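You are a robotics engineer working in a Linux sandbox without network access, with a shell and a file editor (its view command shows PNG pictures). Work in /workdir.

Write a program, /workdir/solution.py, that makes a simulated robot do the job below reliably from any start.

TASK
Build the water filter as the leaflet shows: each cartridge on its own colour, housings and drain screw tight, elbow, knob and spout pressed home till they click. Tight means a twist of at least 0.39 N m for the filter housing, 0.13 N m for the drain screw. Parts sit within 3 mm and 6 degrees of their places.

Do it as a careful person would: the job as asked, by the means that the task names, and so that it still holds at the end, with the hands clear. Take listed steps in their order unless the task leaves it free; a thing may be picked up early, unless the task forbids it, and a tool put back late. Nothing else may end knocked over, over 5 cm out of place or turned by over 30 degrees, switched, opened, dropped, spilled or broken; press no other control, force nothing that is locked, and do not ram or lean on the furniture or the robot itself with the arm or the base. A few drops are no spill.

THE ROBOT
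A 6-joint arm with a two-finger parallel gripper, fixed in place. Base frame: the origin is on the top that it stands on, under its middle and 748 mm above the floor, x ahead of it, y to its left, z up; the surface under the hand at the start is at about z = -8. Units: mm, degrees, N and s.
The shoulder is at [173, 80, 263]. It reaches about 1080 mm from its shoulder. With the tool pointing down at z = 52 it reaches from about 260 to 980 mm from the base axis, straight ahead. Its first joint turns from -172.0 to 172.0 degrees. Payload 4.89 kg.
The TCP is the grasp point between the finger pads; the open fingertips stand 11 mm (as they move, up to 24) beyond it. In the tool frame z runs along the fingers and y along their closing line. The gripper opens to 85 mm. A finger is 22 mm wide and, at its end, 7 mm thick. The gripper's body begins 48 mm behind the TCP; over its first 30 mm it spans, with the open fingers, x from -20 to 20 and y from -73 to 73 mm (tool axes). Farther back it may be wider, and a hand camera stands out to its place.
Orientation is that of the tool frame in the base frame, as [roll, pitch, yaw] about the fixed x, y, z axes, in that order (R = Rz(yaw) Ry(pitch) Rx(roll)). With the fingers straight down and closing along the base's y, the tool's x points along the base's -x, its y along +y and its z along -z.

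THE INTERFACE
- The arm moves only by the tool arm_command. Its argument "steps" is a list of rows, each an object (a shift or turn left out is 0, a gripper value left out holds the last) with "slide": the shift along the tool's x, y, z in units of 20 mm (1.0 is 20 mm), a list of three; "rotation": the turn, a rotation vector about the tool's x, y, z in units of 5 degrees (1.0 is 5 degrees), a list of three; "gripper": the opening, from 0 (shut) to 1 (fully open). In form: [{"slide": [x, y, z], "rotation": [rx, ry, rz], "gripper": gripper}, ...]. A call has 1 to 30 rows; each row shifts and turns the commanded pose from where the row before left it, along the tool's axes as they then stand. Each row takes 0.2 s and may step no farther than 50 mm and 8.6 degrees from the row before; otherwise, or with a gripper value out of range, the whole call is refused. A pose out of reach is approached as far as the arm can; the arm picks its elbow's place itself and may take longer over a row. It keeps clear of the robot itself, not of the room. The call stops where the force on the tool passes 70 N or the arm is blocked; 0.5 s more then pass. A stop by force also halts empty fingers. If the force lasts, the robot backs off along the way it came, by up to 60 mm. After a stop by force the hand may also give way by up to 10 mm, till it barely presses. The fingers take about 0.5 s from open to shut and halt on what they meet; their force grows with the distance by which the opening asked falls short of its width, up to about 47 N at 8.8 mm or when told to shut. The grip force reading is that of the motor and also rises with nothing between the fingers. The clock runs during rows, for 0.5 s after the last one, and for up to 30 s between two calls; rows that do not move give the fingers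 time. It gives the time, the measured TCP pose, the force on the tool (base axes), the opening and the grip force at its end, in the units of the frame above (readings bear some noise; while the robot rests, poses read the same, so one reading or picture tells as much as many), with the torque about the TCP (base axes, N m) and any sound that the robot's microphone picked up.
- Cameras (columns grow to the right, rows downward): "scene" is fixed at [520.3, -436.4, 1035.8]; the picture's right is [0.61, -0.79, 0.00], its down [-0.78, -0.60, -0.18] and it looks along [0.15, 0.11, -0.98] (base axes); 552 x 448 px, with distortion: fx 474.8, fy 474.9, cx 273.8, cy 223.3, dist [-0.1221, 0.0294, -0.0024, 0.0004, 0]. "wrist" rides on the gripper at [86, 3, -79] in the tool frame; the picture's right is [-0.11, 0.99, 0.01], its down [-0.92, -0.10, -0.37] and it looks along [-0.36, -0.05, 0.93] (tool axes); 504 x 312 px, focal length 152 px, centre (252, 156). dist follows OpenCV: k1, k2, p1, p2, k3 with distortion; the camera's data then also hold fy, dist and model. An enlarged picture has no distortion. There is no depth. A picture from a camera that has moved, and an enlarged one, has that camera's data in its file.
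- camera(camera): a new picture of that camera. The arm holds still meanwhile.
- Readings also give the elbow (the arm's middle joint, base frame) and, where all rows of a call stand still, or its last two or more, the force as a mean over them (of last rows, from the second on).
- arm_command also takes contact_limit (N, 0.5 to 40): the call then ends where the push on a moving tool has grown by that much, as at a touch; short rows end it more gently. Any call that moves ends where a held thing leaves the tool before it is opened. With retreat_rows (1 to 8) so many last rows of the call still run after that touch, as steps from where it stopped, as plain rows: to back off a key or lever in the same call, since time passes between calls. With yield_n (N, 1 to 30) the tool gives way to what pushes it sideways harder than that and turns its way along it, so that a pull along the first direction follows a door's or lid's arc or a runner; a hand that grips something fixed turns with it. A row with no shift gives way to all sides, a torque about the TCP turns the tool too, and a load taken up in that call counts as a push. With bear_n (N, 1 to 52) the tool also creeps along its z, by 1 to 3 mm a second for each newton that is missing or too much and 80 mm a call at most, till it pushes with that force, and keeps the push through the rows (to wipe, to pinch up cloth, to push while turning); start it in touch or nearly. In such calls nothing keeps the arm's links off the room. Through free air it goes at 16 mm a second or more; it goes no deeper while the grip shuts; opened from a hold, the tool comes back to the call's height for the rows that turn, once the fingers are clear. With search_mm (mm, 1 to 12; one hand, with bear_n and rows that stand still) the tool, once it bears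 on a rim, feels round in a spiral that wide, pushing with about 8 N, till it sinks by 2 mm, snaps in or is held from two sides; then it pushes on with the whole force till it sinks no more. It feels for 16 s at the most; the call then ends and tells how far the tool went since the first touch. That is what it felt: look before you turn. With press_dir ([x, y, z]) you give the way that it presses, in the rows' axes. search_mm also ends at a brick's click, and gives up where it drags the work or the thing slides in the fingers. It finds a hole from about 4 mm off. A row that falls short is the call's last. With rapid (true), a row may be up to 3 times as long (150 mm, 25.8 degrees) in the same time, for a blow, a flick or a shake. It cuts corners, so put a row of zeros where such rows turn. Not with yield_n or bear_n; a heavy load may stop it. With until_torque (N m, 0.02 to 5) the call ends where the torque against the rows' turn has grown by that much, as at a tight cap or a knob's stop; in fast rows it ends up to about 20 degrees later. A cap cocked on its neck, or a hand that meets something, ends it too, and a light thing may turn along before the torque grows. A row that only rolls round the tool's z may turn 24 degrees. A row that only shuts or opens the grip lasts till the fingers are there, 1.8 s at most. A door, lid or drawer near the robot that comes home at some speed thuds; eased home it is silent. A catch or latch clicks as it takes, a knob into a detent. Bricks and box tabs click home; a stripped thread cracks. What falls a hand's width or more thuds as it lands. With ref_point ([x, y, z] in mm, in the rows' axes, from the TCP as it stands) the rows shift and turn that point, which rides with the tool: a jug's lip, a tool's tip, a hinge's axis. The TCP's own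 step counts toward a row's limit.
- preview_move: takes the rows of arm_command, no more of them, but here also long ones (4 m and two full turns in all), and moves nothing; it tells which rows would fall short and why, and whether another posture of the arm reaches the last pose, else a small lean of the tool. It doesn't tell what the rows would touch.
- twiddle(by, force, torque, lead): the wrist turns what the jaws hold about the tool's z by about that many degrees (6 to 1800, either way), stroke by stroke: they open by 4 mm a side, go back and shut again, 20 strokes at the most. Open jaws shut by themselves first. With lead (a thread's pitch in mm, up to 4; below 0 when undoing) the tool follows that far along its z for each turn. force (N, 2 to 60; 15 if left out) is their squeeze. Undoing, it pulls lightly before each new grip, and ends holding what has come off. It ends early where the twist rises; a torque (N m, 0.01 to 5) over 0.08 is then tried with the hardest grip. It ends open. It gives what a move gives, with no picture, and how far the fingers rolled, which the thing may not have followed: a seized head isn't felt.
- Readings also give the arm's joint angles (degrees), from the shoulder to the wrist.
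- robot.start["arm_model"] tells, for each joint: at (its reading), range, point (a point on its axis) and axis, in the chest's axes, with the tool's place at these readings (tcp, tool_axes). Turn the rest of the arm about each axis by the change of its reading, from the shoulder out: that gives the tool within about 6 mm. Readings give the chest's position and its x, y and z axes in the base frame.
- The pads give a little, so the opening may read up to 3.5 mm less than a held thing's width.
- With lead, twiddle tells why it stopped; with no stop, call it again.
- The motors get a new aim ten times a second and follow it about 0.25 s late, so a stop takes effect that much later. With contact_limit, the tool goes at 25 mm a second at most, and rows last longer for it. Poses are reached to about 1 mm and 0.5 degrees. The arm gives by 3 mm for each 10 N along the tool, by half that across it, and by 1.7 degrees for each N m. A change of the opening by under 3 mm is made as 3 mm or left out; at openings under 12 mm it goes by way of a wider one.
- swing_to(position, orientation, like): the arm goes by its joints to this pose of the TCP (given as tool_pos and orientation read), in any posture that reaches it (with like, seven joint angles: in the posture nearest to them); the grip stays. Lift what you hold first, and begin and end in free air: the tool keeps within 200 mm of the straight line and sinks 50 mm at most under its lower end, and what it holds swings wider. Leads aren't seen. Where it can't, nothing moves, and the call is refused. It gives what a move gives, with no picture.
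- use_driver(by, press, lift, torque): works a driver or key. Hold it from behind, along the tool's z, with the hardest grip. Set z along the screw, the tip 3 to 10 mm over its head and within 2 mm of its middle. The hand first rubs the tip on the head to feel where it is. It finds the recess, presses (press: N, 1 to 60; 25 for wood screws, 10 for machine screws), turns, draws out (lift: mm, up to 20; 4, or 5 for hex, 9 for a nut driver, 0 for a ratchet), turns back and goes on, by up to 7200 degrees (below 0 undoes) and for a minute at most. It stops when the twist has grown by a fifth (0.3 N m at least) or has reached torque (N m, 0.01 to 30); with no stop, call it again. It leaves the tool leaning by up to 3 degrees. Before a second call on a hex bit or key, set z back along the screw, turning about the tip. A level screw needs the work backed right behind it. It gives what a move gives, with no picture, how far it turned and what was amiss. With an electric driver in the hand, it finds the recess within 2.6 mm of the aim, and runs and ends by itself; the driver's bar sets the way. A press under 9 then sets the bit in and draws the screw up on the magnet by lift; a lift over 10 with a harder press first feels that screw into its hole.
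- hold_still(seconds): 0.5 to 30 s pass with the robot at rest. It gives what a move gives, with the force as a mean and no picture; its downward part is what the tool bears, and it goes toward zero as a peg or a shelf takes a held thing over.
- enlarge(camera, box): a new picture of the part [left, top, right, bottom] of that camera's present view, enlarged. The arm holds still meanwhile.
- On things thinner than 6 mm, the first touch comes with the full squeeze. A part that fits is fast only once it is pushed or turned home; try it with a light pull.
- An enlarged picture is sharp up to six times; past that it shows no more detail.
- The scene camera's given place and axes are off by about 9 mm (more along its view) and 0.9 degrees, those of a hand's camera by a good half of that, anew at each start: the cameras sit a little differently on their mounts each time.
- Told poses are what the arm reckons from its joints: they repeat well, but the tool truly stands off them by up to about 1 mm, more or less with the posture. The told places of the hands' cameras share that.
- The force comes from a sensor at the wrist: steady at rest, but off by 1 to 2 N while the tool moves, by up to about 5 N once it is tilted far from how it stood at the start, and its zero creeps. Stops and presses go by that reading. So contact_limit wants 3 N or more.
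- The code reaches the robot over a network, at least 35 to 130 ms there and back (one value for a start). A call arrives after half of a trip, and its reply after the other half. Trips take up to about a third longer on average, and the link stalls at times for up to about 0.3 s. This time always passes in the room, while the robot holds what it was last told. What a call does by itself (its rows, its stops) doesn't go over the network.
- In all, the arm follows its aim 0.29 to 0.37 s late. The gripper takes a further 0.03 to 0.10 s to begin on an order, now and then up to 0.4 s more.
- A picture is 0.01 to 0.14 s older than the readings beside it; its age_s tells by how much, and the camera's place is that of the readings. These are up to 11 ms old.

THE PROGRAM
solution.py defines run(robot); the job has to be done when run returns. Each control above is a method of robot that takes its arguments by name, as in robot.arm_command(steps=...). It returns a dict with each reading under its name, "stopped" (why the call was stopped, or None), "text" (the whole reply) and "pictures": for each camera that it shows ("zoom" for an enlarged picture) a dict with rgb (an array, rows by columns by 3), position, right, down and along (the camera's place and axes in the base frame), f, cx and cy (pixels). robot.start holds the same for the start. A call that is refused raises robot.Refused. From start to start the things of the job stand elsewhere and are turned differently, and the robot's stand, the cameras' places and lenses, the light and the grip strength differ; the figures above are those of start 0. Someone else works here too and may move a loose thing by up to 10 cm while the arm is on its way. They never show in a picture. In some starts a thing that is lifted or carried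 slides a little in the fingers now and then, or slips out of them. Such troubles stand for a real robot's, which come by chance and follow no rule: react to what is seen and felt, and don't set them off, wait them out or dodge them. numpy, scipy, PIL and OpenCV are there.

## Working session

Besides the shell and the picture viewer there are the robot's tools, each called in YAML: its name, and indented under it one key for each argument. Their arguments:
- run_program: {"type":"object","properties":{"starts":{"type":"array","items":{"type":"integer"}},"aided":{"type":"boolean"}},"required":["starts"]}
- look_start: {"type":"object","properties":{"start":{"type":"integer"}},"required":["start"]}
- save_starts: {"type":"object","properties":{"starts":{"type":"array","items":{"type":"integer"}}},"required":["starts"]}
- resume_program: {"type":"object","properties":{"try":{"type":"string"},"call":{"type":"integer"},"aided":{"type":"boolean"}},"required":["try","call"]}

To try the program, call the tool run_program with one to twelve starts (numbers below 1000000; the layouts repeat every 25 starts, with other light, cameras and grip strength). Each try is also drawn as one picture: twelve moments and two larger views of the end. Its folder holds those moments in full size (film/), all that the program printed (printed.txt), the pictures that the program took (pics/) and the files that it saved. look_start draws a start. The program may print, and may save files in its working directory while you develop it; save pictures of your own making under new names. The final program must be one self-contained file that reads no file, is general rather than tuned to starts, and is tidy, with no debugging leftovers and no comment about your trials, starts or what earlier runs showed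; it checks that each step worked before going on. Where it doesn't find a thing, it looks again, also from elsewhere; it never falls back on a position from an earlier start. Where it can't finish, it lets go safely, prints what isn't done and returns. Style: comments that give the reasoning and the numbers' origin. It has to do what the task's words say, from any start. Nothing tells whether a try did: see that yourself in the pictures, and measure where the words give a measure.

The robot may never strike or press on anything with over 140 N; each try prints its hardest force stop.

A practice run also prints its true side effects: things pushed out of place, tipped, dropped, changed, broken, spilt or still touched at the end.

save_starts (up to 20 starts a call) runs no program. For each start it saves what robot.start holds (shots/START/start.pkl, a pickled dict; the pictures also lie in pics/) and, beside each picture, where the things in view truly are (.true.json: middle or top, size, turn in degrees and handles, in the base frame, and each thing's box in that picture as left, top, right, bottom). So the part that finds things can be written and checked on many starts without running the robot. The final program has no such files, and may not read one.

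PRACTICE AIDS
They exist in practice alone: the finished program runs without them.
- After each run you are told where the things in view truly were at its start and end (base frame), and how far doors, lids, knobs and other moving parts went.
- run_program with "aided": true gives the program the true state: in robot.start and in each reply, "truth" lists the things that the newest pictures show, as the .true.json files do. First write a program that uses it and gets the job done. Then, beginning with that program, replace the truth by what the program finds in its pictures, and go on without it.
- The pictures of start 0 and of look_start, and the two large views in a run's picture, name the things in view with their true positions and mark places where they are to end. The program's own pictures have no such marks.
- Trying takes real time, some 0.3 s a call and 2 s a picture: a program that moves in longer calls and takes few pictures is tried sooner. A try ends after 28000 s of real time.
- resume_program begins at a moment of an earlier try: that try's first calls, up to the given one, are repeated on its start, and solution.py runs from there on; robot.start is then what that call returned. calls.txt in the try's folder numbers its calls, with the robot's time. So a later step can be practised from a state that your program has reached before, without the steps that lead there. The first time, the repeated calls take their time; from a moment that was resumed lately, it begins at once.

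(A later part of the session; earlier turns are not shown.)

```bash
cd /workdir && cat src/g_plan.py
```

```text
# --------------------------------------------------------------------------------------------------
# Planning: how to hold a part, where to look from, and how to get there without touching anything.
# --------------------------------------------------------------------------------------------------

ROOM = 12.0  # more room than this round the hand is no better
STRADDLE = 16.0  # the jaws come down this much wider than what they are to grip
RELEASE = 10.0  # and open by this much to let go
LIFT = 20.0  # a straight lift that frees a part from any hole that it stands in
CLUTTER = 110.0  # a loose thing that has been moved unseen may stand this high over the table
DETOUR = 20.0  # the cost of setting a part down to grip it anew; an easy move costs about 10

Move = collections.namedtuple('Move', 'cost grasp goal')
cost_of = operator.attrgetter('cost')


def slant(tool):
    """The cost of leaning the hand: an upright one grips deepest and sees best."""
    return (angle_between(tool.z, -UP) / 25) ** 2


class Obstacles:
    def __init__(self, solids):
        self.solids = solids
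        self.middles = np.reshape([solid.middle for solid in solids], (-1, 3))
        self.reaches = np.reshape([solid.reach for solid in solids], (-1, 1))

    def gaps(self, spheres):
        """How near the spheres come to each of the solids that are close by."""
        near = cdist(self.middles, spheres[:, :3]) < self.reaches + spheres[:, 3] + 2 * ROOM
        return [(solid.distance(spheres[row, :3]) - spheres[row, 3]).min()
                for solid, row in zip(self.solids, near) if row.any()]


class Grasp:
    """A pose of the tool on a part, and the part's width there."""

    def __init__(self, tool, part_pose, width, cost):
        self.tool, self.width, self.cost = tool, width, cost
        self.hold = tool.inverse() @ part_pose
        self.opening = min(width + STRADDLE, FULL_OPENING)


class Planner:
    def __init__(self, arm, camera, bench):
        self.arm, self.kinematics, self.lens, self.bench = arm, arm.kinematics, camera.lens, bench

    def body(self, opening, load=()):
        """The hand, and the points of what it holds, as spheres in the tool frame."""
        hand = hand_spheres(opening, self.lens)
        # Only the fingertips are meant to come close to things; the rest is also less well measured.
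        return np.concatenate([hand + np.outer(hand[:, 2] < -20, (0, 0, 0, 3)),
                               np.c_[np.reshape(load, (-1, 3)), np.ones(len(load))]])

    def gaps(self, pose, q, body, obstacles):
        """The gaps round hand and arm."""
        body = carried(pose, body)
        arm, links = self.kinematics.bulk(q)
        return np.array(obstacles.gaps(np.concatenate([body, arm + (0, 0, 0, 10)]))
                        + [(link.distance(body[:, :3]) - body[:, 3]).min() for link in links])

    def strain(self, pose, body, obstacles):
        """A cost for being near things and near the joints' limits; infinite where it can't be."""
        q = self.kinematics.joints(pose)
        if q is None:
            return np.inf
        gaps = self.gaps(pose, q, body, obstacles)
        if gaps.min() < 0.5:
            return np.inf
        spare = np.minimum(q - self.kinematics.low, self.kinematics.high - q)
        return (np.sum(np.maximum(ROOM / gaps - 1, 0)) + np.sum(np.maximum(20 - spare, 0) ** 2) / 30
                + abs(q[5]) / 120)

    def height(self, pose, body):
        return (body[:, :3] @ pose.R[2] - body[:, 3]).min() + pose.p[2] - self.bench.table

    def lifted(self, pose, by):
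        """The pose that much higher, and drawn in as far as the arm's reach then asks."""
        for inward in np.r_[0, np.geomspace(3, 300, 30)]:
            higher = pose.shifted(by * UP - inward * level(heading(pose.p)))
            if self.kinematics.joints(higher) is not None:
                return higher
        return pose

    def rise(self, pose, body, height, back=0.0, spacing=15.0):
        """Poses that lead back along the fingers and then up, till all of the body is that high."""
        way = [pose.shifted(-by * pose.z) for by in np.arange(0, back + 1, spacing)]
        climb = height - self.height(way[-1], body)
        count = int(np.ceil(climb / spacing - 0.1))
        return way + [self.lifted(way[-1], climb * (k + 1) / count) for k in range(count)]

    def way_out(self, pose, opening, obstacles, height):
        """The cost and the poses of the better way for the open hand to go from the pose, or to come."""
        body, best = self.body(opening), (np.inf, None)
        for back in (0.0, 45.0):
            worst, way = 0.0, self.rise(pose, body, height, back)
            for at in way:
                worst = max(worst, back / 45 + self.strain(at, body, obstacles))
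                if worst >= best[0]:
                    break
            if worst < best[0] or not back:
                best = worst, way
        return best if best[0] < np.inf and all(map(self.arm.can_reach, (pose, best[1][-1]))) else (np.inf, best[1])

    def route(self, start, goal, body, obstacles):
        """Poses that lead up, across by the joints, and down to the goal, and whether each is tight."""
        best = (-np.inf, None)
        for height in ([0] if dist(start.p[:2], goal.p[:2]) < 100 else []) + [CLUTTER + 30, 190, 250, 330]:
            up, down = self.rise(start, body, height, spacing=30), self.rise(goal, body, height, spacing=30)[::-1]
            first, last = (self.kinematics.joints(pose) for pose in (up[-1], down[0]))
            first = self.arm.q if first is None else first
            if not self.arm.can_reach(down[0]):
                continue
            over = [self.kinematics.chain(q)[1] for q in np.linspace(first, last, 21)]
            rows = sum(max(dist(a.p, b.p) / 36, a.angle_to(b) / 6.3) for a, b in zip(over, over[1:]))
            over = [self.kinematics.chain(q)[1] for q in np.linspace(first, last, int(rows) + 2)[1:-1]]
            over = [self.lifted(pose, max(height - self.height(pose, body), 0)) for pose in over]
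            # The arm lags and cuts corners on its way across, so it needs more room there.
            way = [(pose, self.least_gap(pose, body, obstacles) - need)
                   for leg, need in ((up[1:] + up[1:][-1:], 1), (over, 18), (down[:1] + down, 1)) for pose in leg]
            least = min(spare for _, spare in way)
            if least > best[0]:
                best = least, [(pose, spare < 0) for pose, spare in way + way[-1:]]
            if least >= 0:
                break
        if best[0] < -17:
            raise Trouble('no free way there')
        return best[1]

    def least_gap(self, pose, body, obstacles):
        q = self.kinematics.joints(pose)
        return -99.0 if q is None else self.gaps(pose, q, body, obstacles).min()

    def viewpoint(self, points, body, part, earlier, distance):
        """A pose that shows the points, which may be the part's, from another side than the earlier eyes."""
        target, options = points.mean(axis=0), []
        points = points[::len(points) // 40 + 1]
        # These sight lines (in the tool frame) pass the open fingers and lie well inside the picture.
        sights = unit([(-0.3, 0, 1), (0.1, 0, 1), (-0.2, 0.55, 1), (-0.2, -0.55, 1)])
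        for azimuth, tilt, sight, far in itertools.product(range(0, 360, 30), range(-45, 46, 15), sights, (1, 1.4)):
            axes = tool_axes(heading(self.arm.pose.y) + azimuth, tilt)
            eye = target - far * distance * axes @ sight
            pose = Pose(eye - axes @ self.lens.p, axes)
            q = self.kinematics.joints(pose)
            if q is not None:
                alike = sum(max(45 - angle_between(eye - target, other - target), 0) for other in earlier)
                flat = max(angle_between(eye - target, UP) - 30, 0)
                options.append((np.abs(q - self.arm.q).max() / 10 + alike / 2 + flat / 3 + 5 * far, eye, pose))
        solids, obstacles = self.bench.solids(part), Obstacles(self.bench.obstacles(self.bench.held))
        best = (np.inf, None)
        for cost, eye, pose in sorted(options, key=lambda option: option[0]):
            if cost < best[0] and self.height(pose, body) > CLUTTER:
                cost += 30 * hidden(points, eye, solids).mean()
                if cost < best[0] and self.least_gap(pose, body, obstacles) > 20 and self.arm.can_reach(pose):
                    best = cost, pose
        if best[1] is None:
            raise Trouble('no place to look from')
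        return best[1]

    def grasps(self, part, pose, grips):
        """Every way to grip the part at that pose with the jaws level."""
        # In a cramped spot the jaws may turn the part as they shut, and take it with the pads' edges.
        skews, asides = ((0, -15, 15, -30, 30), (0, -6, 6)) if part.cramped else ((0,), (0,))
        for (rank, (x, z, width, closing)), twin, skew in itertools.product(enumerate(grips), part.twins(pose), skews):
            width, point = width * part.scale, twin @ (part.scale * np.array([x, 0, z]))
            twin, floor = twin.turned(turn(UP * skew), point), self.bench.floor_at(point)
            first = heading(twin.R.T @ cross(UP, twin.z))
            lines = [level(first + angle) for angle in range(0, 360, 15)] if closing is None else [closing, -closing]
            for line, tilt, aside in itertools.product(lines @ twin.R.T, range(-60, 61, 10), asides):
                if abs(line[2]) < (0.2 if closing is None else 0.39):
                    axes = tool_axes(heading(line) + 90, tilt)
                    tip = point + axes @ (aside, 0, GRIP_DEPTH * part.scale)
                    # The lower corner of a tilted pad has to stay off what the part lies on.
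                    tip[2] = max(tip[2], floor + 1.1 + PAD_WIDTH / 2 * abs(axes[2, 0]))
                    tool = Pose(tip - tip_length(width) * axes[:, 2], axes)
                    failures = sum(tool.angle_to(other) < 25 for other in part.failed_grasps)
                    # The camera has to see the spout's foot to bring it to its port, and then its hook to turn it true.
                    blind = part.kind is SPOUT and tool.x @ twin.x * (-1 if part.seated else 1) > 0.45
                    # The jaws set a round part square between them.
                    square = swing_onto(twin.z, twin.z - (twin.z @ tool.y) * tool.y * (closing is None))
                    yield Grasp(tool, twin.turned(square, point), width,
                                2 * rank + slant(tool) + 6 * failures + 15 * blind + abs(skew) + 2 * abs(aside))

    def picks(self, part, pose, grasps, others):
        """Those of the grasps that the hand can get to among the other solids, the best first."""
        around, including = Obstacles(others), Obstacles(others + part.solids(pose))
        queue = [(grasp.cost, number, 0, grasp) for number, grasp in enumerate(grasps)
                 if self.kinematics.joints(grasp.tool.shifted(LIFT * UP)) is not None]
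        # Each further check can only add to a grasp's cost, so it is made only for the best so far.
        heapq.heapify(queue)
        while queue and queue[0][0] < np.inf:
            _, number, checks, grasp = heapq.heappop(queue)
            if checks == 0:
                grasp.cost += self.strain(grasp.tool, self.body(grasp.width), around) / 2
            elif checks == 1:
                grasp.cost += self.way_out(grasp.tool, grasp.opening, including, self.hover(part, pose))[0]
            else:
                yield grasp
                continue
            heapq.heappush(queue, (grasp.cost, number, checks + 1, grasp))

    def hover(self, part, pose):
        """The height from which the hand comes down on a part."""
        return max(CLUTTER, (pose @ part.shape.skin)[:, 2].max() + 20 - self.bench.table)

    def put_cost(self, part, grasp, pose, drop, around):
        """The cost of setting the part down at the pose, from that far above, and leaving it."""
        tool, opening = pose @ grasp.hold.inverse(), grasp.width + RELEASE
        cost = self.strain(tool.shifted(drop * UP), self.body(opening), around)
        jutting = np.c_[pose @ part.jutting, np.zeros(len(part.jutting))]
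        if cost == np.inf or pose.z[2] > 0.9 and min(around.gaps(jutting), default=ROOM) < 6:
            return np.inf
        including = Obstacles(around.solids + part.solids(pose))
        return cost + self.way_out(tool, opening, including, self.hover(part, pose))[0]

    def moves(self, part, pose, goal, drop, any_heading=False):
        """Ways to bring the part from the pose to the goal, the best first."""
        period = 0 if any_heading else part.kind.period
        pivot = goal.p if abs(goal.z[2]) > 0.5 else goal @ part.shape.middle
        grasps = []
        for grasp in self.grasps(part, pose, part.kind.grips):
            # A round part that is laid down is rolled so that the hand comes from above.
            rolls = part.kind.period < 360 and abs(goal.z[2]) < 0.5
            grasp.goal = goal @ Pose(R=turn(-UP * heading(grasp.hold.R[2]) * rolls))
            tool = grasp.goal @ grasp.hold.inverse()
            if tool.z[2] < -0.45 and abs(tool.y[2]) < 0.5:
                grasp.cost += slant(tool)
                grasps.append(grasp)
        around, known, best = Obstacles(self.bench.obstacles(part)), {}, {}
        for grasp in self.picks(part, pose, grasps, around.solids):
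            if best and grasp.cost > min(map(cost_of, best.values())) + 12 * any_heading:
                break
            facing = heading((grasp.goal @ grasp.hold.inverse()).y)
            for spin in np.arange(0, 360, period) if period else np.arange(0, 360, 15) - facing:
                put = grasp.goal.turned(turn(UP * spin), pivot)
                tool = put @ grasp.hold.inverse()
                key = (*np.round(np.r_[tool.p / 2, 20 * tool.x]), len(part.jutting) and round(heading(put.y)))
                if key not in known:
                    known[key] = self.put_cost(part, grasp, put, drop, around)
                cost, sector = grasp.cost + known[key], round(heading(put.x + put.z) / 30) % 12
                if cost < best.get(sector, [np.inf])[0]:
                    best[sector] = Move(cost, grasp, put)
        return sorted(best.values(), key=cost_of)

    def moves_aside(self, part):
        return sorted((move for goal in self.bench.spare_poses(part)
                       for move in self.moves(part, part.pose, goal, LIFT, any_heading=True)), key=cost_of)

    def move_to_seat(self, part, pose):
        """The best move into the seat. A part that has to face a certain way may get there by stages."""
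        seat, drop = self.bench.seat(part, part.kind.rest), part.scale * (part.kind.entry - part.kind.rest) + LIFT
        moves = self.moves(part, pose, seat, drop) + [Move(np.inf, None, None)]
        if part.kind.period == 360 and moves[0].cost > 1.5 * DETOUR:
            wrong = pose.angle_to(seat) if dist(pose.p, seat.p) < 9 else 360
            moves += [Move(cost + DETOUR * (1 + put.angle_to(seat) / 180), grasp, put)
                      for cost, grasp, put in self.moves(part, pose, seat, drop, any_heading=True)
                      if put.angle_to(seat) < wrong - 25]
        return min(moves, key=cost_of)

    def next_move(self, part):
        """The move into the seat, or else one to a spot where the part can be gripped better."""
        best = self.move_to_seat(part, part.pose)
        bearable = (3 + (part.kind.period == 360)) * DETOUR
        for move in self.moves_aside(part) if best.cost > bearable else ():
            if move.cost + bearable < best.cost:
                onward = self.move_to_seat(part, move.goal).cost
                best = min(best, move._replace(cost=move.cost + DETOUR + onward), key=cost_of)
        if best.cost > 8 * DETOUR and not part.cramped:
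            part.cramped = True
            return self.next_move(part)
        if best.cost == np.inf:
            raise Trouble('no way to grip it')
        return best

    def pick_cost(self, part, more=()):
        """The cost of just getting hold of the part, perhaps with more solids in the way."""
        grasps = self.grasps(part, part.pose, part.kind.grips) if part.pose else ()
        picks = self.picks(part, part.pose or Pose(), grasps, self.bench.obstacles(part) + list(more))
        return next(map(cost_of, picks), np.inf)

    def hemmed_in(self, part):
        """Whether the part will be much harder to get at once the housings stand on the base."""
        housings = [rod.placed(Pose(self.bench.on_base(at, HOUSING.home)), part.scale)
                    for at in BOSSES for rod in HOUSING.rods]
        return (min(rod.distance(part.middle) for rod in housings) < 150
                and self.pick_cost(part, housings) > self.pick_cost(part) + 2 * DETOUR)

    def way_to_unload(self, part, grasp):
        """The spare pose in which the part, held as it is, is best set down."""
        around, options = Obstacles(self.bench.obstacles(part)), [Move(np.inf, grasp, None)]
        rolls = range(0, 360, part.kind.period or 30)
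        for rest, spin, roll in itertools.product(self.bench.spare_poses(part), range(0, 360, 45), rolls):
            goal = rest.turned(turn(UP * spin), rest @ part.shape.middle) @ Pose(R=turn(UP * roll))
            cost = slant(goal @ grasp.hold.inverse())
            if cost < 8:
                options.append(Move(cost + self.put_cost(part, grasp, goal.shifted(2 * UP), LIFT, around), grasp, goal))
        return min(options, key=cost_of).goal

    def rolls(self, point, opening, obstacles):
        """The widest run of poses, 5 degrees apart, in which the upright hand has room at the point."""
        body, runs = self.body(opening), [[]]
        upright = Pose(point, tool_axes(heading(point) + 180))
        q = self.kinematics.joints(upright)
        for roll in range(-165, 166, 5) if q is not None else ():
            pose = upright @ Pose(R=turn(UP * (roll - q[5])))
            if self.least_gap(pose, body, obstacles) > 0.5:
                runs[-1].append(pose)
            else:
                runs.append([])
        if not any(runs):
            raise Trouble('no room for the hand there')
        return max(runs, key=len)
```

```bash
cd /workdir && cat src/h_scout.py
```

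```text
# --------------------------------------------------------------------------------------------------
# Looking round: the robot moves its camera to find the base and the parts.
# --------------------------------------------------------------------------------------------------

# Views of the whole bench as heading from the base's, distance and tilt: two of the near half and
# two of the far one. They are taken from above the leaflets, which stand 290 mm high.
OVERVIEWS = [(28, 450, 0), (9, 740, -15), (-16, 770, -20), (-22, 450, 0)]
OVERVIEW_HEIGHT = 420.0
SURE = 0.4  # in a close view, a part is there if this share of its outline is


class Scout:
    def __init__(self, robot):
        self.arm = Arm(robot)
        self.camera, self.bench = Camera(self.arm), Bench()
        self.planner = Planner(self.arm, self.camera, self.bench)

    def body(self):
        part = self.bench.held
        return self.planner.body(self.arm.opening, self.bench.hold @ part.shape.skin if part else ())

    def keep_track(self):
        """Update where the held part is. Jaws that have shut have lost it."""
        bench = self.bench
        if bench.held:
            bench.held.pose = self.arm.pose @ bench.hold
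            if self.arm.opening < 2:
                bench.held = None
                raise Trouble('it has slipped out of the jaws')
            if 'left the tool' in str(self.arm.stopped):
                raise Trouble('it is slipping')

    def travel(self, goal):
        arm, bench = self.arm, self.bench
        arm.unloaded()
        way = self.planner.route(arm.pose, goal, self.body(), Obstacles(bench.obstacles(bench.held)))
        # A tight stretch is taken slowly, ready to stop at a touch.
        for tight, stretch in itertools.groupby(way, key=lambda step: step[1]):
            arm.follow([pose for pose, _ in stretch], **({'contact_limit': 12} if tight else {}))
            note('  tight', arm.pose.p) if tight else 0  # DEV
            self.keep_track()
            if arm.stopped:
                raise Blocked(arm.stopped)

    def overview(self, bearing, radius, tilt):
        self.travel(Pose(radius * level(bearing) + OVERVIEW_HEIGHT * UP, tool_axes(bearing + 180, tilt)))
        return self.camera.panorama()

    def overviews(self):
        return [self.overview(heading(self.bench.base.p) + aside, radius, tilt) for aside, radius, tilt in OVERVIEWS]

    def survey(self):
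        """Find the base, learn the camera's error on it, and take stock of the parts."""
        bench, camera = self.bench, self.camera
        for bearing in (-15, 25, -55, 65):
            shots = [self.overview(bearing, 520, 0)]
            base, scale, share = find_base(shots)
            if share > 0.45:
                break
        else:
            raise Trouble('the filter base is nowhere to be seen')
        bench.base = base
        shots += self.overviews()
        base, scale, camera.correction = calibrate(base, scale, shots, camera.correction, (18, 6, 2))
        bench.set_up(base, scale, shots)
        close = self.round_base()
        base, bench.scale, camera.correction = calibrate(base, scale, shots + close, camera.correction, (9, 2, 1))
        bench.boards = [board.placed(base @ bench.base.inverse()) for board in bench.boards]
        bench.base, bench.table = base, base.p[2]
        bench.discs = bench.disc_colours(close)
        for part in bench.take_stock(shots):
            if not (part.pose and self.inspect(part)):
                self.search(part, shots, bench.places(bench.centre, BENCH_RADIUS))
        bench.push_walls_back()

    def round_base(self):
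        """Close views of the base. The camera's offset shows only where the hand turns between them."""
        bench, planner = self.bench, self.planner
        points = bench.base @ Shape(BASE_RODS, bench.scale).skin
        body, obstacles = self.body(), Obstacles(bench.obstacles())
        shots = []
        for aside, tilt in ((110, 35), (180, 20), (180, -30), (260, -20)):
            axes = tool_axes(heading(bench.base.p) + aside, tilt)
            pose = Pose(points.mean(axis=0) - axes @ (self.camera.lens.p + 280 * unit((-0.1, 0, 1))), axes)
            # The parts aren't found yet; the tallest of them stands 160 mm high.
            pose = planner.rise(pose, body, 185)[-1]
            if planner.least_gap(pose, body, obstacles) > 20 and self.arm.can_reach(pose):
                self.travel(pose)
                shots.append(self.camera.look(points, 15, 0.6))
        return shots

    def views(self, part, points, distance, pixel_size, count=2):
        """Pictures of the points from several sides."""
        shots = []
        for _ in range(count):
            self.travel(self.planner.viewpoint(points, self.body(), part, [shot.eye for shot in shots], distance))
            shots.append(self.camera.look(points, 15, pixel_size))
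        return shots

    def glance(self, part, spread=RESTING, least=SURE):
        """Match the part in a picture taken from where the hand is."""
        return self.match(part, [self.camera.look(part.pose @ part.shape.skin)], spread, least)

    def inspect(self, part):
        """The same, but more freely and from two sides."""
        return self.match(part, self.views(part, part.pose @ part.shape.skin, 230, 0.45), LOOSE, SURE)

    def match(self, part, shots, spread, least):
        """Refine the part's pose. False if it isn't there, None if too little of it is in view to tell."""
        shape, guess, solids = part.shape, part.pose, self.bench.solids(part)
        if max(shot.share_in_view(shape, guess, solids) for shot in shots) < 0.35:
            note('  hidden', part.kind.name)  # DEV
            return None
        pose, share = fit(shape, guess, shots, spread, 5.0, solids)
        # A part that has shifted, leant over or turned still has some of its lines in place, so these are tried too.
        hooked = part.kind is SPOUT and guess.z[2] > 0.9
        leans = ground_grid((0, 0), 12 * (hooked or spread == LOOSE and abs(guess.z[2]) > 0.15), 0, 3)
        shifts = ground_grid((0, 0), 15 if spread[0] > 1 else 2.4, 0, 1.2)
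        for turns in [leans] + [np.outer(range(-20, 21, 4), UP)] * int(hooked and spread[5] > 10):
            low_end = min(guess.p, guess @ (2 * shape.middle * UP), key=lambda end: end[2])
            other, rival = seek(shape, [guess.turned(turn(guess.R @ by), low_end) for by in turns], shifts, shots, spread, solids)
            if rival > share + (0.05 if dist(other @ shape.middle, pose @ shape.middle) > 4 else 0.15) and (
                    part.has_room(other, solids) or not part.has_room(pose, solids)):
                note('  rival %.2f %.2f' % (share, rival), other.p - pose.p)  # DEV
                guess, pose, share = other, other, rival
        if spread in (SEATED, LOOSE) if part.kind is RING else spread == LOOSE and least < share < 0.6:
            other, rival = part.prop_up(pose, shots[0].eye, shots, solids)
            note('    tried %.2f %.2f' % (share, rival), other.p - pose.p, angle_between(other.z, UP), part.has_room(other, solids))  # DEV
            if rival > share + (0.04 if part.kind is RING else 0.15) and part.has_room(other, solids):
                note('  propped %.2f %.2f' % (share, rival), other.p - pose.p)  # DEV
                pose, share = other, rival
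        note('  match', part.kind.name, len(shots), '%.2f' % share, pose @ part.shape.middle - part.middle, '%.1f' % angle_between(pose.z, part.pose.z), _true(part, pose))  # DEV
        there = bool(share > least)
        if there and part.kind is RING:
            # A bare boss has much the outline of a ring, but not its red.
            red, green, _ = part.colour(pose, shots, solids) / self.bench.white
            there = bool(green < 0.8 * red)
        if there:
            part.pose = pose
        return there

    def search(self, part, shots, places):
        """Take a close look at where these pictures suggest that the part is. False if it isn't there."""
        part.pose = None
        for _, part.pose in itertools.islice(self.bench.candidates(part, shots, places, thorough=True), 4):
            if self.inspect(part):
                return True
        part.pose = None
        return False

    def find(self, part):
        """Find a part that may not be where it was: there, then round there, then all over the bench."""
        bench, last = self.bench, part.pose
        try:
            if last:
                bench.unsure, places = part.solids(), bench.places(part.middle, 170)
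                if part.at is not None:
                    bench.unsure += part.solids(bench.seat(part, part.kind.rest))
                if self.inspect(part) or self.search(part, self.views(part, places, 330, 1.1, 3), places):
                    return
            if not self.search(part, self.overviews(), bench.places(bench.centre, BENCH_RADIUS)):
                raise Trouble('it is nowhere to be seen')
        except Trouble:
            part.pose = last
            raise
        finally:
            bench.unsure = []
            bench.push_walls_back()

    def sight_base(self):
        """Measure the base anew from where the hand is. False if it had to be sought from elsewhere."""
        bench = self.bench
        shape = bench.assembly()
        solids = [solid for part in bench.parts if part.pose and not part.seated for solid in part.solids()]
        shot = self.camera.look(bench.base @ shape.skin, 15, 0.9)
        pose, share = fit(shape, bench.base, [shot], FLAT, 5.0, solids)
        if share < 0.55:
            # Turned a little, it still has some of its lines in place.
            poses = [bench.base.turned(turn(UP * yaw)) for yaw in np.arange(-9, 10, 1.5)]
            pose, share = max((pose, share), seek(shape, poses, ground_grid((0, 0), 14, 0, 2), [shot], FLAT, solids),
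                              key=share_of)
        note('  base %.2f' % share, pose.p - bench.base.p, '%.2f' % pose.angle_to(bench.base), pose.p)  # DEV
        if share > 0.33:
            bench.move_base(pose)
            return True
        for radius, sweep in ((130, 30), (200, 180)):
            places = ground_grid(bench.base.p, radius + 100, bench.table + 50, 40)
            shots = self.views(None, places, 2 * radius + 120, 1.1)
            poses = [bench.base.turned(turn(UP * yaw)) for yaw in np.arange(-sweep, sweep, 2.5)]
            pose, share = seek(shape, poses, ground_grid((0, 0), radius, 0), shots, FLAT)
            note('  base sought %.2f' % share, pose.p - bench.base.p, '%.2f' % pose.angle_to(bench.base), pose.p)  # DEV
            if share > 0.33:
                bench.move_base(pose)
                return False
        raise Trouble('the base is nowhere to be seen')

    def sight_seat(self, part):
        """The same, and most closely where the part is to go."""
        bench = self.bench
        if not self.sight_base():
            return False
        seat = bench.seat(part, 0)
        guide = Shape(PORT_RODS if part.kind.entry == PORT_TOP else BOSS_RODS, bench.scale)
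        shot = self.camera.look(seat @ guide.skin, 8, 0.3)
        solids = [solid for solid in bench.solids() if solid.distance(seat @ guide.skin).max() > 2]
        pose, share = fit(guide, seat, [shot], (0.7, 0.7, 0.01, 0.01, 0.01, 0.01), 2.0, solids)
        note('  guide %.2f' % share, pose.p - seat.p)  # DEV
        if share > 0.3:
            bench.move_base(bench.base.shifted(pose.p - seat.p))
        return True

    def sight_hold(self):
        """See whether the held part has slid in the jaws, and allow for it."""
        arm, bench = self.arm, self.bench
        part, pose, shape = bench.held, arm.pose @ bench.hold, bench.held.shape
        pads = arm.pose @ Pose((tip_length(arm.opening) - GRIP_DEPTH) * UP)
        shot = self.camera.look(pose @ shape.skin, 15)
        stayed = fit(shape, pose, [shot], np.full(6, 0.3), 1.5, frame=pads)[1]
        slid, share = fit(shape, pose, [shot], SLIPPED, 5.0, frame=pads)
        if stayed < SURE:
            shot = self.camera.look(pose @ shape.skin, 20 + shape.reach, 0.6)
            poses = [pose.turned(turn(angle * pads.y), pads.p) for angle in np.arange(-45, 45, 120 / shape.reach)]
            shifts = ground_grid((0, 0), 18, 0, 1.5)[:, [0, 2, 1]] @ pads.R.T
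            slid, share = max((slid, share), seek(shape, poses, shifts, [shot], SLIPPED, frame=pads), key=share_of)
        # One view tells little along its sight lines, so only a shift across them counts.
        before, after = pose @ shape.skin, slid @ shape.skin
        aside = np.linalg.norm(np.cross(after - before, unit(before - shot.eye)), axis=1).max()
        note('  in hand %.2f %.2f aside %.1f' % (stayed, share, aside), arm.pose.R.T @ (slid @ shape.middle - pose @ shape.middle), turn_vector(arm.pose.R.T @ slid.R @ pose.R.T @ arm.pose.R), _true(part, pose), _true(part, slid))  # DEV
        if aside > 1.2 and share > max(stayed + 0.05, 0.3):
            bench.hold = arm.pose.inverse() @ slid
        self.keep_track()
```

```bash
cd /workdir && cat src/i_job.py; cat exp/dev.py
```

```text
# --------------------------------------------------------------------------------------------------
# The job.
# --------------------------------------------------------------------------------------------------

# The leaflet's steps 6 to 8: each fitting, its port, and its heading on the base.
FITTINGS = [(SCREW, PORTS[1], 0), (ELBOW, PORTS[0], 180), (KNOB, PORTS[2], 0), (SPOUT, PORTS[3], -90)]
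# For each thread its pitch, and the twist to leave it at: well over the 0.39 and 0.13 N m asked.
THREADS = {HOUSING: (3.0, 0.56), SCREW: (1.75, 0.26)}
PUSH_FITS = (ELBOW, KNOB, SPOUT)


class Fitter(Scout):
    """Takes the parts to the base one by one and makes them fast."""

    def come_down(self, way):
        """Follow the way to its last pose, slowly enough to stop at a touch."""
        arm, goal = self.arm, way[-1]
        arm.unloaded()
        if arm.follow(way[:-1] + [goal.shifted(8 * unit(way[-2].p - goal.p))], contact_limit=8):
            arm.trim()
            arm.follow([goal], step=3, contact_limit=6)
        if arm.stopped and dist(arm.pose.p, goal.p) > 3:
            raise Blocked('something is in the way')

    def reach_for(self, part, tool, opening):
        """Bring the hand to a pose at the part, following the part if it is a little off."""
        planner, planned = self.planner, part.pose
        way = planner.way_out(tool, opening, Obstacles(self.bench.obstacles()), planner.hover(part, planned))[1]
        self.travel(way[-1])
        if (self.sight_base() if part.seated else self.glance(part)) is False:
            raise Trouble('it is not where it was')
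        if part.seated and part.kind in (SCREW, ELBOW, KNOB):
            self.glance(part, (1, 1, 0.3, 0.1, 0.1, 3))
        motion = part.pose @ planned.inverse()
        if abs(planned.z[2]) > 0.9 and part.kind.period < 360:
            motion = Pose(part.middle - planned @ part.shape.middle)
        if dist(motion @ tool.p, tool.p) > 6:
            raise Trouble('it has shifted')
        part.failed_grasps.append(tool)
        self.arm.grip(opening)
        self.come_down([motion @ pose for pose in way[::-1]])
        part.failed_grasps.pop()

    def take_hold(self, part, grasp):
        """Grip the part, and see how it sits in the jaws."""
        arm, bench, kind = self.arm, self.bench, part.kind
        flip = part.pose.inverse() @ grasp.tool @ grasp.hold
        self.reach_for(part, grasp.tool, grasp.opening)
        arm.grip(0)
        note('  gripped', arm.opening, '%.1f' % grasp.width, arm.force, arm.squeeze)  # DEV
        part.pose = part.pose @ flip
        # Level jaws don't tilt what stands straight, nor a round part that lies flat.
        steep = abs(part.pose.z[2])
        lean = 0.7 if steep > 0.999 and kind is not SPOUT or steep < 0.04 and kind.period < 360 else 3
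        slide = 0.8 if part.seated else 3
        # The pads give by up to 3.5 mm. While the part still rests on something its height is
        # known, so one view places it.
        if abs(arm.opening - grasp.width) > 3.5 or (
                self.glance(part, (slide, slide, 0.4, lean, lean, 8), 0.28) is False and not part.seated):
            part.failed_grasps.append(grasp.tool)
            arm.grip(grasp.opening - RELEASE)
            raise Trouble('the jaws missed it')
        bench.held, bench.hold = part, arm.pose.inverse() @ part.pose

    def lift(self, by):
        """Lift the held part free. No part weighs over 2 N, so a harder pull means that it is caught."""
        arm, part, start = self.arm, self.bench.held, self.arm.pose
        arm.shift(by * UP, contact_limit=6 if self.has_entered(part) else 12)
        self.keep_track()
        # The rack is loose, and weighs only 4 N.
        laden = part.kind in (TUBE, SPOUT) and arm.force[2] < arm.zero - 2.7
        note('  weight %.1f' % (arm.zero - arm.force[2]))  # DEV
        if laden:
            arm.follow([start], step=3, contact_limit=12)
        if laden or arm.stopped and dist(arm.pose.p, start.p) < by - LIFT / 2:
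            note('  lift', arm.pose.p - start.p, arm.force, arm.stopped)  # DEV
            part.stuck = part.kind in THREADS and self.has_entered(part)
            part.failed_grasps.append(start)
            arm.bear(1)
            self.keep_track()
            self.bench.held = None
            raise Trouble("it doesn't come up")

    def carry(self, *poses, **options):
        """Move the held part straight through the poses. False if that was stopped."""
        done = self.arm.follow([pose @ self.bench.hold.inverse() for pose in poses], **options)
        self.keep_track()
        return done

    def insert(self, part, goal):
        """Carry the held part over its seat and lower it into it, to the goal pose."""
        arm, bench, planner = self.arm, self.bench, self.planner
        on_base, depth = bench.base.inverse() @ goal, part.scale * (part.kind.entry - part.kind.rest)
        for _ in range(4):
            above = (bench.base @ on_base).shifted((depth + LIFT) * UP) @ bench.hold.inverse()
            self.travel(above)
            self.sight_hold()
            if not self.sight_seat(part):
                continue
            goal = bench.base @ on_base
            tool = goal @ bench.hold.inverse()
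            if planner.least_gap(tool, planner.body(arm.opening + RELEASE), Obstacles(bench.obstacles(part))) < -2.5:
                raise Trouble('held like this, it leaves the hand no room')
            if dist(tool.p[:2], above.p[:2]) < 10 and tool.angle_to(above) < 5:
                if self.lower(part, goal, depth):
                    return
                # Where it has jammed on the part under it, that may have come up with it.
                if part.under and not self.locate(part.under):
                    raise Trouble('the part under it has come out')
        raise Trouble("it won't go into its seat")

    def lower(self, part, goal, depth):
        """Lower the held part to the goal, feeling for the way where it catches. False if it stays caught."""
        arm, kind = self.arm, part.kind
        # A push fit stops short: at a knock it would click home, whichever way it faces.
        end = 1 if kind in PUSH_FITS else -kind.slack - 1
        # A housing that rests on the rim of its boss sinks when it is let go, or when it is turned.
        near_enough = kind.slack * (2 if kind is HOUSING else 1)

        def left():
            self.keep_track()
            return part.pose.p[2] - goal.p[2]

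        for height in (12, 7, 3):
            arm.trim()
            if not self.carry(goal.shifted((depth + height) * UP), contact_limit=6):
                break
        note('  over', part.pose.p - goal.p, arm.zero)  # DEV
        for _ in range(3):
            # At 10 mm/s the arm's lag adds only some 10 N to a touch; down a tube it may go faster.
            for height, step in [(depth - 5, 2), (12, 5)] * int(depth > 20) + [(end, 2)]:
                if height < left() and not arm.shift((height - left()) * UP, step=step, contact_limit=4):
                    break
            caught = left()
            note('  down', part.pose.p - goal.p, arm.force, arm.stopped and arm.stopped[:40])  # DEV
            if caught < 2.5 or kind is RING:
                break
            if kind not in PUSH_FITS:
                arm.bear(7)
                arm.bear(1)
                note('  searched', part.pose.p - goal.p, arm.force)  # DEV
            if left() < near_enough or left() > caught - 2 and not self.feel_round():
                break
        if left() < near_enough:
            return True
        self.lift(depth + LIFT - left())
        return False

    def feel_round(self):
        """Slide the held part in widening circles over the edge that it has caught on. True if it sinks."""
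        arm, caught = self.arm, self.arm.pose.p[2]
        # Only the arm's spring pushes, with 13 N, so the part can't shoot home when it slips in.
        low = arm.aim.shifted((caught - arm.aim.p[2] - 4) * UP)
        for offset in np.concatenate([1.5 * ring * spokes(4 * ring + 1) for ring in range(5)]):
            arm.follow([low.shifted(offset)], step=2)
            if arm.pose.p[2] < caught - 2:
                break
        note('    wriggled', offset, arm.pose.p - low.p, arm.force)  # DEV
        arm.shift((arm.pose.p - arm.aim.p) * UP)
        return arm.pose.p[2] < caught - 1.5

    def set_down(self, goal):
        """Carry the held part to a pose on the table and lower it till it touches."""
        part = self.bench.held
        self.travel(goal.shifted(LIFT * UP) @ self.bench.hold.inverse())
        self.sight_hold()
        self.arm.trim()
        self.carry(goal.shifted(10 * UP), goal.shifted(-8 * UP), step=2, contact_limit=4)
        part.pose = part.pose.shifted((goal.p - part.pose.p) * UP)

    def let_go(self, part, opening):
        """Open the jaws that far and take the hand up and away from the part."""
        arm, planner = self.arm, self.planner
        opening = min(opening, FULL_OPENING)
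        arm.grip(opening)
        arm.unloaded()
        self.bench.held = None
        height = planner.hover(part, part.pose) if part.pose else CLUTTER
        cost, way = planner.way_out(arm.pose, opening, Obstacles(self.bench.obstacles()), height)
        note('  slow way out') if cost == np.inf else 0  # DEV
        arm.follow(way[1:] + [FULL_OPENING], **({'contact_limit': 12} if cost == np.inf else {}))

    def transfer(self, part, move):
        """Make one move with the part, into its seat or aside."""
        note('  plan az %.0f tilt %.0f -> az %.0f tilt %.0f cost %.0f %.0f' % (heading(move.grasp.tool.y) + 90, np.degrees(np.arcsin(move.grasp.tool.x[2])), heading((move.goal @ move.grasp.hold.inverse()).y) + 90, np.degrees(np.arcsin((move.goal @ move.grasp.hold.inverse()).x[2])), move.grasp.cost, move.cost), move.goal.p)  # DEV
        self.take_hold(part, move.grasp)
        if part.kind is SPOUT and part.pose.z[2] > 0.98:
            # It leans in its hole; drawn out askew, it would wedge there and take the rack along.
            self.arm.unloaded()
            self.carry(part.pose.turned(swing_onto(part.pose.z, UP)))
        self.lift(LIFT)
        if self.over_seat(part, move.goal):
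            self.insert(part, move.goal)
        else:
            self.set_down(move.goal)
        self.let_go(part, self.arm.opening + RELEASE)

    def over_seat(self, part, pose, within=10):
        return part.at is not None and pose is not None and dist(pose.p[:2], self.bench.seat(part, 0).p[:2]) < within

    def has_entered(self, part):
        return self.over_seat(part, part.pose, 30) and part.pose.p[2] < self.bench.seat(part, part.kind.entry).p[2] + 5

    def locate(self, part):
        """See where the part is, and whether that is in its seat and the right way round."""
        bench, kind = self.bench, part.kind

        def settle():
            height = kind.home if part.fast or kind is RING else kind.rest
            part.pose = Pose(bench.on_base(part.at, height), turn(UP * heading(part.pose.x)))

        expected = self.over_seat(part, part.pose, 30) and abs(part.pose.z[2]) > 0.8
        if expected:
            settle()
        if not (expected and self.glance(part, SEATED) and self.sits(part)):
            if expected:
                # Work on the part may have dragged the base.
                self.sight_base()
                settle()
            if part.fast or part.stuck:
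                self.inspect(part)
            else:
                part.seated = False
                self.find(part)
        part.seated = part.fast or part.stuck or part.at is not None and self.sits(part)
        if part.seated:
            part.proud = part.middle[2] - (bench.seat(part, kind.home) @ part.shape.middle)[2]
            note('  proud %.1f' % part.proud)  # DEV
            if kind is not RING:
                settle()
        return part.seated

    def sits(self, part):
        kind, seat = part.kind, self.bench.seat(part, part.kind.home if part.fast else part.kind.rest)
        off = seat.local(part.middle) - part.shape.middle
        lean = angle_between(part.pose.z * np.sign(part.pose.z[2]) if kind.two_ended else part.pose.z, UP)
        yaw = heading(seat.R.T @ part.pose.x) if kind.period == 360 else 0
        note('  sits', off, 'lean %.1f yaw %.1f' % (lean, yaw))  # DEV
        if kind is RING:
            return np.hypot(*off[:2]) < 5 and lean < 30
        foot = off if kind.two_ended else seat.local(part.pose.p)
        # The spout is set upright and turned true when it is pressed home.
        true = lean < 10 and abs(yaw) < 20 if kind is SPOUT else lean < 6 and abs(yaw) < 3.5
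        return np.hypot(*foot[:2]) < 3 and off[2] < kind.slack and true

    def tamp(self, part):
        """Push a ring that hangs on its boss down, with a fingertip on either side of the boss."""
        arm, bench = self.arm, self.bench
        opening = 2 * BOSS_RADIUS * bench.scale + 2.5
        tips = bench.on_base(part.at, PLATE_TOP + 5)
        poses = self.planner.rolls(tips + tip_length(opening) * UP, opening, Obstacles(bench.obstacles(part)))
        # The jaws close along the ring's slope, so that one finger meets its highest point.
        tool = max(poses, key=lambda pose: abs(pose.y @ unit(part.pose.z * (1, 1, 0))) - pose.angle_to(arm.pose) / 900)
        self.reach_for(part, tool.shifted(28 * UP), opening)
        arm.shift(-30 * UP, step=3, contact_limit=8)
        note('  tamped', arm.pose.p - tool.p, arm.force)  # DEV
        arm.shift(3 * UP)
        self.let_go(part, opening + 3)

    def screw_down(self, part):
        """Turn the part down its thread stroke by stroke, and tighten it."""
        arm, bench, kind = self.arm, self.bench, part.kind
        pitch, twist = THREADS[kind]
        _, height, width, _ = kind.grips[0]
        width, opening = width * part.scale, width * part.scale + 8
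        lowest = bench.on_base(part.at, kind.home + height - GRIP_DEPTH) + tip_length(width) * UP
        poses = self.planner.rolls(lowest, opening, Obstacles(bench.obstacles(part)))
        stroke = 5 * (len(poses) - 1)
        note('  stroke', stroke)  # DEV
        if stroke < 15:
            raise Trouble('no room to turn it')
        self.reach_for(part, poses[0].shifted(part.scale * (kind.rest - kind.home) * UP), opening)
        first, idle = arm.q[5], arm.torque[2]

        def regrip(closed):
            arm.unloaded()
            back = arm.screwing(first - arm.q[5])[:-1] + [Pose(arm.pose.p, poses[0].R)] * 2
            arm.follow([opening] + back + [closed], swing=22)

        # A light grip slips at the thread's end, before the base turns or the thread strips.
        light, needed, turned = width - 1.8, 360 * part.scale * (kind.rest - kind.home) / pitch, 0.0
        arm.grip(light)
        for _ in range(int(2 * needed / stroke) + 3):
            advance = min(pitch * stroke / 360, arm.pose.p[2] - lowest[2])
            if kind is HOUSING and turned + stroke > 0.7 * needed:
                # Near the end the hand goes slowly, and leans with 5 N so that the base doesn't turn along.
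                arm.shift(-(advance + 1.5) * UP)
                arm.follow(arm.screwing(stroke) + [arm.screwing(stroke, -1.5)[-1]], swing=5, until_torque=twist / 3)
            else:
                arm.follow(arm.screwing(stroke, advance), swing=15, until_torque=twist / 3)
            turned += arm.q[5] - first
            note('  turned %.0f' % turned, arm.pose.p - lowest, arm.force, arm.torque[2], arm.opening, arm.squeeze, arm.stopped and arm.stopped[:40]) if kind is HOUSING or arm.stopped or turned % 360 < stroke else 0  # DEV
            if arm.stopped or arm.torque[2] > idle + twist / 3:
                regrip(0)
                part.fast = self.tighten(idle + twist, min(0.7 * stroke, 40), 12 * (kind is HOUSING))
                if part.fast:
                    break
            regrip(light)
        self.let_go(part, opening)

    def tighten(self, twist, room, weight):
        """Turn on in small steps till the twist, read between them, is that high."""
        arm = self.arm
        # Leaning on the part holds the base against the twist; the arm gives 3 mm for 10 N.
        lean = 0.3 * weight * UP
        arm.shift(-lean)
        for _ in range(int(room / 2)):
            arm.follow(arm.screwing(2))
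            note('    twist', arm.q[5], arm.torque[2], arm.force)  # DEV
            if arm.torque[2] > twist:
                return True
        arm.shift(lean)
        return False

    def press_home(self, part):
        """Press the part down till it clicks: the spout by its pipe, the others with the shut fingertips."""
        arm, planner, others = self.arm, self.planner, self.bench.obstacles(part)
        if part.kind is SPOUT:
            grasp = next(planner.picks(part, part.pose, planner.grasps(part, part.pose, SPOUT.grips[:1]), others), None)
            if grasp is None:
                raise Trouble('no way to grip it')
            self.take_hold(part, grasp)
            # Its hook's weight makes it lean in its port.
            arm.unloaded()
            self.carry(self.bench.seat(part, SPOUT.rest))
        else:
            poses = planner.rolls(part.pose @ ((2 * part.shape.middle[2] + tip_length(0)) * UP), 0, Obstacles(others))
            self.reach_for(part, poses[len(poses) // 2].shifted(5 * UP), 0)
            arm.shift(-10 * UP, step=2, contact_limit=4)
        # A push fit takes up to 49 N; the last pushes add to the 52 N that bearing gives at most.
        start = arm.pose
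        for force in (10, 25, 40, 52, 52, None, None, None):
            if force:
                arm.bear(force)
            else:
                arm.shift(-1.5 * UP)
            note('  press', force, arm.pose.p, arm.force, arm.heard)  # DEV
            part.fast = 'snap' in arm.heard or 'click' in arm.heard
            if part.fast or dist(arm.pose.p, start.p) > 10:
                break
        arm.bear(1)
        self.let_go(part, arm.opening + STRADDLE * (part.kind is SPOUT))

    def recover(self, part, trouble):
        """Free the hand, and see how things stand now."""
        arm, bench = self.arm, self.bench
        arm.rest()
        if bench.held and arm.opening > 2 and not self.has_entered(part):
            goal = self.planner.way_to_unload(part, Grasp(arm.pose, arm.pose @ bench.hold, arm.opening, 0))
            if goal:
                self.set_down(goal)
            else:
                self.carry(part.pose.shifted(-400 * UP), contact_limit=4)
        if arm.opening < FULL_OPENING - 3 or isinstance(trouble, Blocked):
            self.let_go(part, arm.opening + RELEASE)
        if isinstance(trouble, Blocked):
            near = [other for other in bench.parts if other is not part and other.pose and not other.seated
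                    and dist(other.middle[:2], arm.pose.p[:2]) < 200]
            self.sight_base()
            for other in near:
                self.find(other)
        self.locate(part)

    def work_on(self, part, step):
        """Repeat the step, which tells when there is no more to do, and get over any trouble. False if it fails."""
        trouble, troubles = None, []
        for _ in range(14):
            try:
                if trouble or not part.pose:
                    self.recover(part, trouble)
                    trouble = None
                if step(part):
                    return True
                self.locate(part)
            except Trouble as new:
                print(f'{part.kind.name}: {new}')
                trouble = new
                troubles.append(str(new))
                if troubles.count(str(new)) == 5:
                    break
        return False

    def install(self, part):
        kind = part.kind
        if part.under and not part.under.seated:
            if not self.work_on(part.under, self.install):
                raise Trouble('the part under it is missing')
        elif not part.seated:
            self.arm.heard = ''
            self.transfer(part, self.planner.next_move(part))
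        elif kind in THREADS and not part.fast:
            self.screw_down(part)
        elif kind in PUSH_FITS and not part.fast:
            self.press_home(part)
        elif kind is RING and part.proud > 1.5:
            self.tamp(part)
        else:
            return part.proud < min(kind.slack, 5)
        return False

    def move_clear(self, part):
        moves = self.planner.moves_aside(part) if self.planner.hemmed_in(part) else []
        if moves:
            self.transfer(part, moves[0])
        return not moves

    def steps(self):
        """The leaflet's steps: each kind of part, its place on the base and its heading there."""
        bench = self.bench
        # The hand mostly comes from the robot's side, so the farthest boss is served first.
        order = np.argsort([-np.linalg.norm(bench.on_base(at, 0)) for at in BOSSES])
        return [(row[boss], BOSSES[boss], 0) for row in ([RING] * 3, [TUBE] * 3, bench.discs, [HOUSING] * 3)
                for boss in order] + FITTINGS

    def build(self):
        """Take the steps in their order. Gives the names of the parts that are left."""
        bench, steps, topmost = self.bench, self.steps(), {}
        for number, (kind, at, facing) in enumerate(steps):
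            loose = [part for part in bench.parts if part.at is None]
            # While only the rings are on, the hand still gets at what lies close by the base.
            for part in loose if number == 3 else ():
                if part.kind not in (TUBE, SPOUT):
                    self.work_on(part, self.move_clear)
            part = min((part for part in loose if part.kind is kind), key=self.planner.pick_cost)
            part.at, part.facing, part.under = at, facing, topmost.get(tuple(at))
            topmost[tuple(at)] = part
            note('PART', number, part.kind.name, part.at[0])  # DEV
            if not self.work_on(part, self.install):
                return [kind.name for kind, _, _ in steps[number:]]
        return []

    def stand_back(self):
        """Set down what may still be held, and take the open hand well clear."""
        arm, part = self.arm, self.bench.held
        arm.unloaded()
        if part:
            arm.shift(-400 * UP, contact_limit=4)
            part.pose = arm.pose @ self.bench.hold
            self.let_go(part, arm.opening + RELEASE)
        bearing = heading(arm.pose.p)
        try:
            self.travel(Pose(520 * level(bearing) + OVERVIEW_HEIGHT * UP, tool_axes(bearing + 180)))
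        except Trouble as trouble:
            print(f'The hand stays where it is: {trouble}')


def run(robot):
    fitter = Fitter(robot)
    try:
        fitter.survey()
        left = fitter.build()
        print('Not done: ' + ', '.join(left) if left else 'The water filter is built.')
    except Trouble as trouble:
        print(f'Nothing is done: {trouble}')
    fitter.stand_back()
import time as _time, traceback as _tb, pickle as _pk, sys as _sys
np.set_printoptions(precision=1, suppress=True, linewidth=200)
_S = dict(t=0.0, truth=[], calls=0)
_N = open('notes.txt', 'w'); _print = print
def note(*a): _print('%.0f #%d' % (_S['t'], _S['calls']), *a, file=_N, flush=True)
def print(*a): note('PRINT', *a); _print(*[str(x)[:90] for x in a], flush=True)
class _Robot:
    def __init__(s, r): s.r, s.start, s.Refused = r, r.start, r.Refused
    def __getattr__(s, name):
        def call(**k):
            r = getattr(s.r, name)(**k); _S['calls'] += 1
            _S['t'] = r.get('time', _S['t'])
            if r.get('truth'): _S['truth'] = r['truth'] + _S['truth'][:30]
            if r.get('heard'): note('    HEARD', r['heard'])
            if r.get('stopped') and not any(w in k for w in ('contact_limit', 'until_torque')): note('    STOP', r['stopped'][:150])
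            return r
        return call
_NAMES = {'white cartridge': 'sediment', 'black cartridge': 'carbon', 'orange cartridge': 'resin', 'knob': 'flow knob', 'base': 'filter base'}
def _true(part, pose=None):
    pose = pose or part.pose
    pts = pose @ part.shape.skin; mid = pose @ part.shape.middle
    T = [t for t in _S['truth'] if _NAMES.get(part.kind.name, part.kind.name) in t['name']]
    if not T: return ''
    t = min(T, key=lambda t: round(dist(t['centre'], mid) / 30))
    return 'TRUE%s tilt %s' % (np.array(t['centre']) - mid, t['tilt'])
def _final(f, robot):
    "judge the end state from the truth (aided only)"
    T = robot.camera(camera='scene').get('truth') or []
    T += robot.camera(camera='wrist').get('truth') or []
    B = [t for t in T if t['name'] == 'filter base']
    for t in T if B else ():
        off = turn(-UP * B[0]['yaw']) @ (np.array(t['centre']) - B[0]['centre']) / f.bench.scale + 21 * UP
        if np.hypot(*off[:2]) < 140: note('FINAL', t['name'], off, 'turn %.0f' % wrap(t['yaw'] - B[0]['yaw']), 'tilt', t.get('tilt'))
_run = run
def run(robot):
    log = []; old = Camera.tiles
    def tiles(s, low, high, zoom):
        _S['truth'] = []; first = _S['calls'] + 1
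        sh = old(s, low, high, zoom); sh.number = len(log)
        log.append((sh.image.shape[0] // 312, sh.image.shape[1] // 504, s.arm.pose.p, s.arm.pose.R, s.arm.opening)); return sh
    Camera.tiles = tiles
    me = []; init = Fitter.__init__
    def _init(s, r): init(s, r); me.append(s)
    Fitter.__init__ = _init
    states = []
    def spy(name):
        f = getattr(Fitter, name)
        def g(s, *a, **k):
            b = s.bench; P = lambda p: p and (p.p, p.R); B = lambda x: x and (x.pose.p, x.pose.R, x.half)
            conv = lambda v: ('part', b.parts.index(v)) if v in b.parts else ('pose', P(v)) if isinstance(v, Pose) else ('shots', [x.number for x in v]) if isinstance(v, list) and v and isinstance(v[0], Shot) else ('v', v if type(v) in (int, float, tuple, str) else None)
            states.append(dict(name=name, call=_S['calls'], shot=len(log), args=[conv(v) for v in a], base=P(b.base), scale=b.scale, table=b.table, white=b.white, walls=[B(x) for x in b.walls], centre=b.centre, rack=B(b.rack), ridge=B(b.ridge), boards=[B(x) for x in b.boards],
                               parts=[(p.kind.name, P(p.pose), p.at, p.facing, p.seated, p.fast) for p in b.parts], tool=P(s.arm.pose), held=b.held and b.parts.index(b.held), hold=P(b.hold), q=s.arm.q, opening=s.arm.opening))
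            return f(s, *a, **k)
        setattr(Fitter, name, g)
    for name in ('transfer', 'match', 'sight_hold', 'sight_base', 'install', 'find', 'screw_down', 'press_home'): spy(name)
    try: _run(_Robot(robot)); _final(me[0], robot)
    except Exception: _tb.print_exc(file=_sys.stdout); raise
    finally:
        s = me[0]; note('END cpu %.0f' % _time.process_time())
        _pk.dump(dict(log=log, states=states, lens=(s.camera.lens.p, s.camera.lens.R), cal=(s.bench.base.p, s.bench.base.R, s.bench.scale, s.camera.correction)), open('log.pkl', 'wb'))
```

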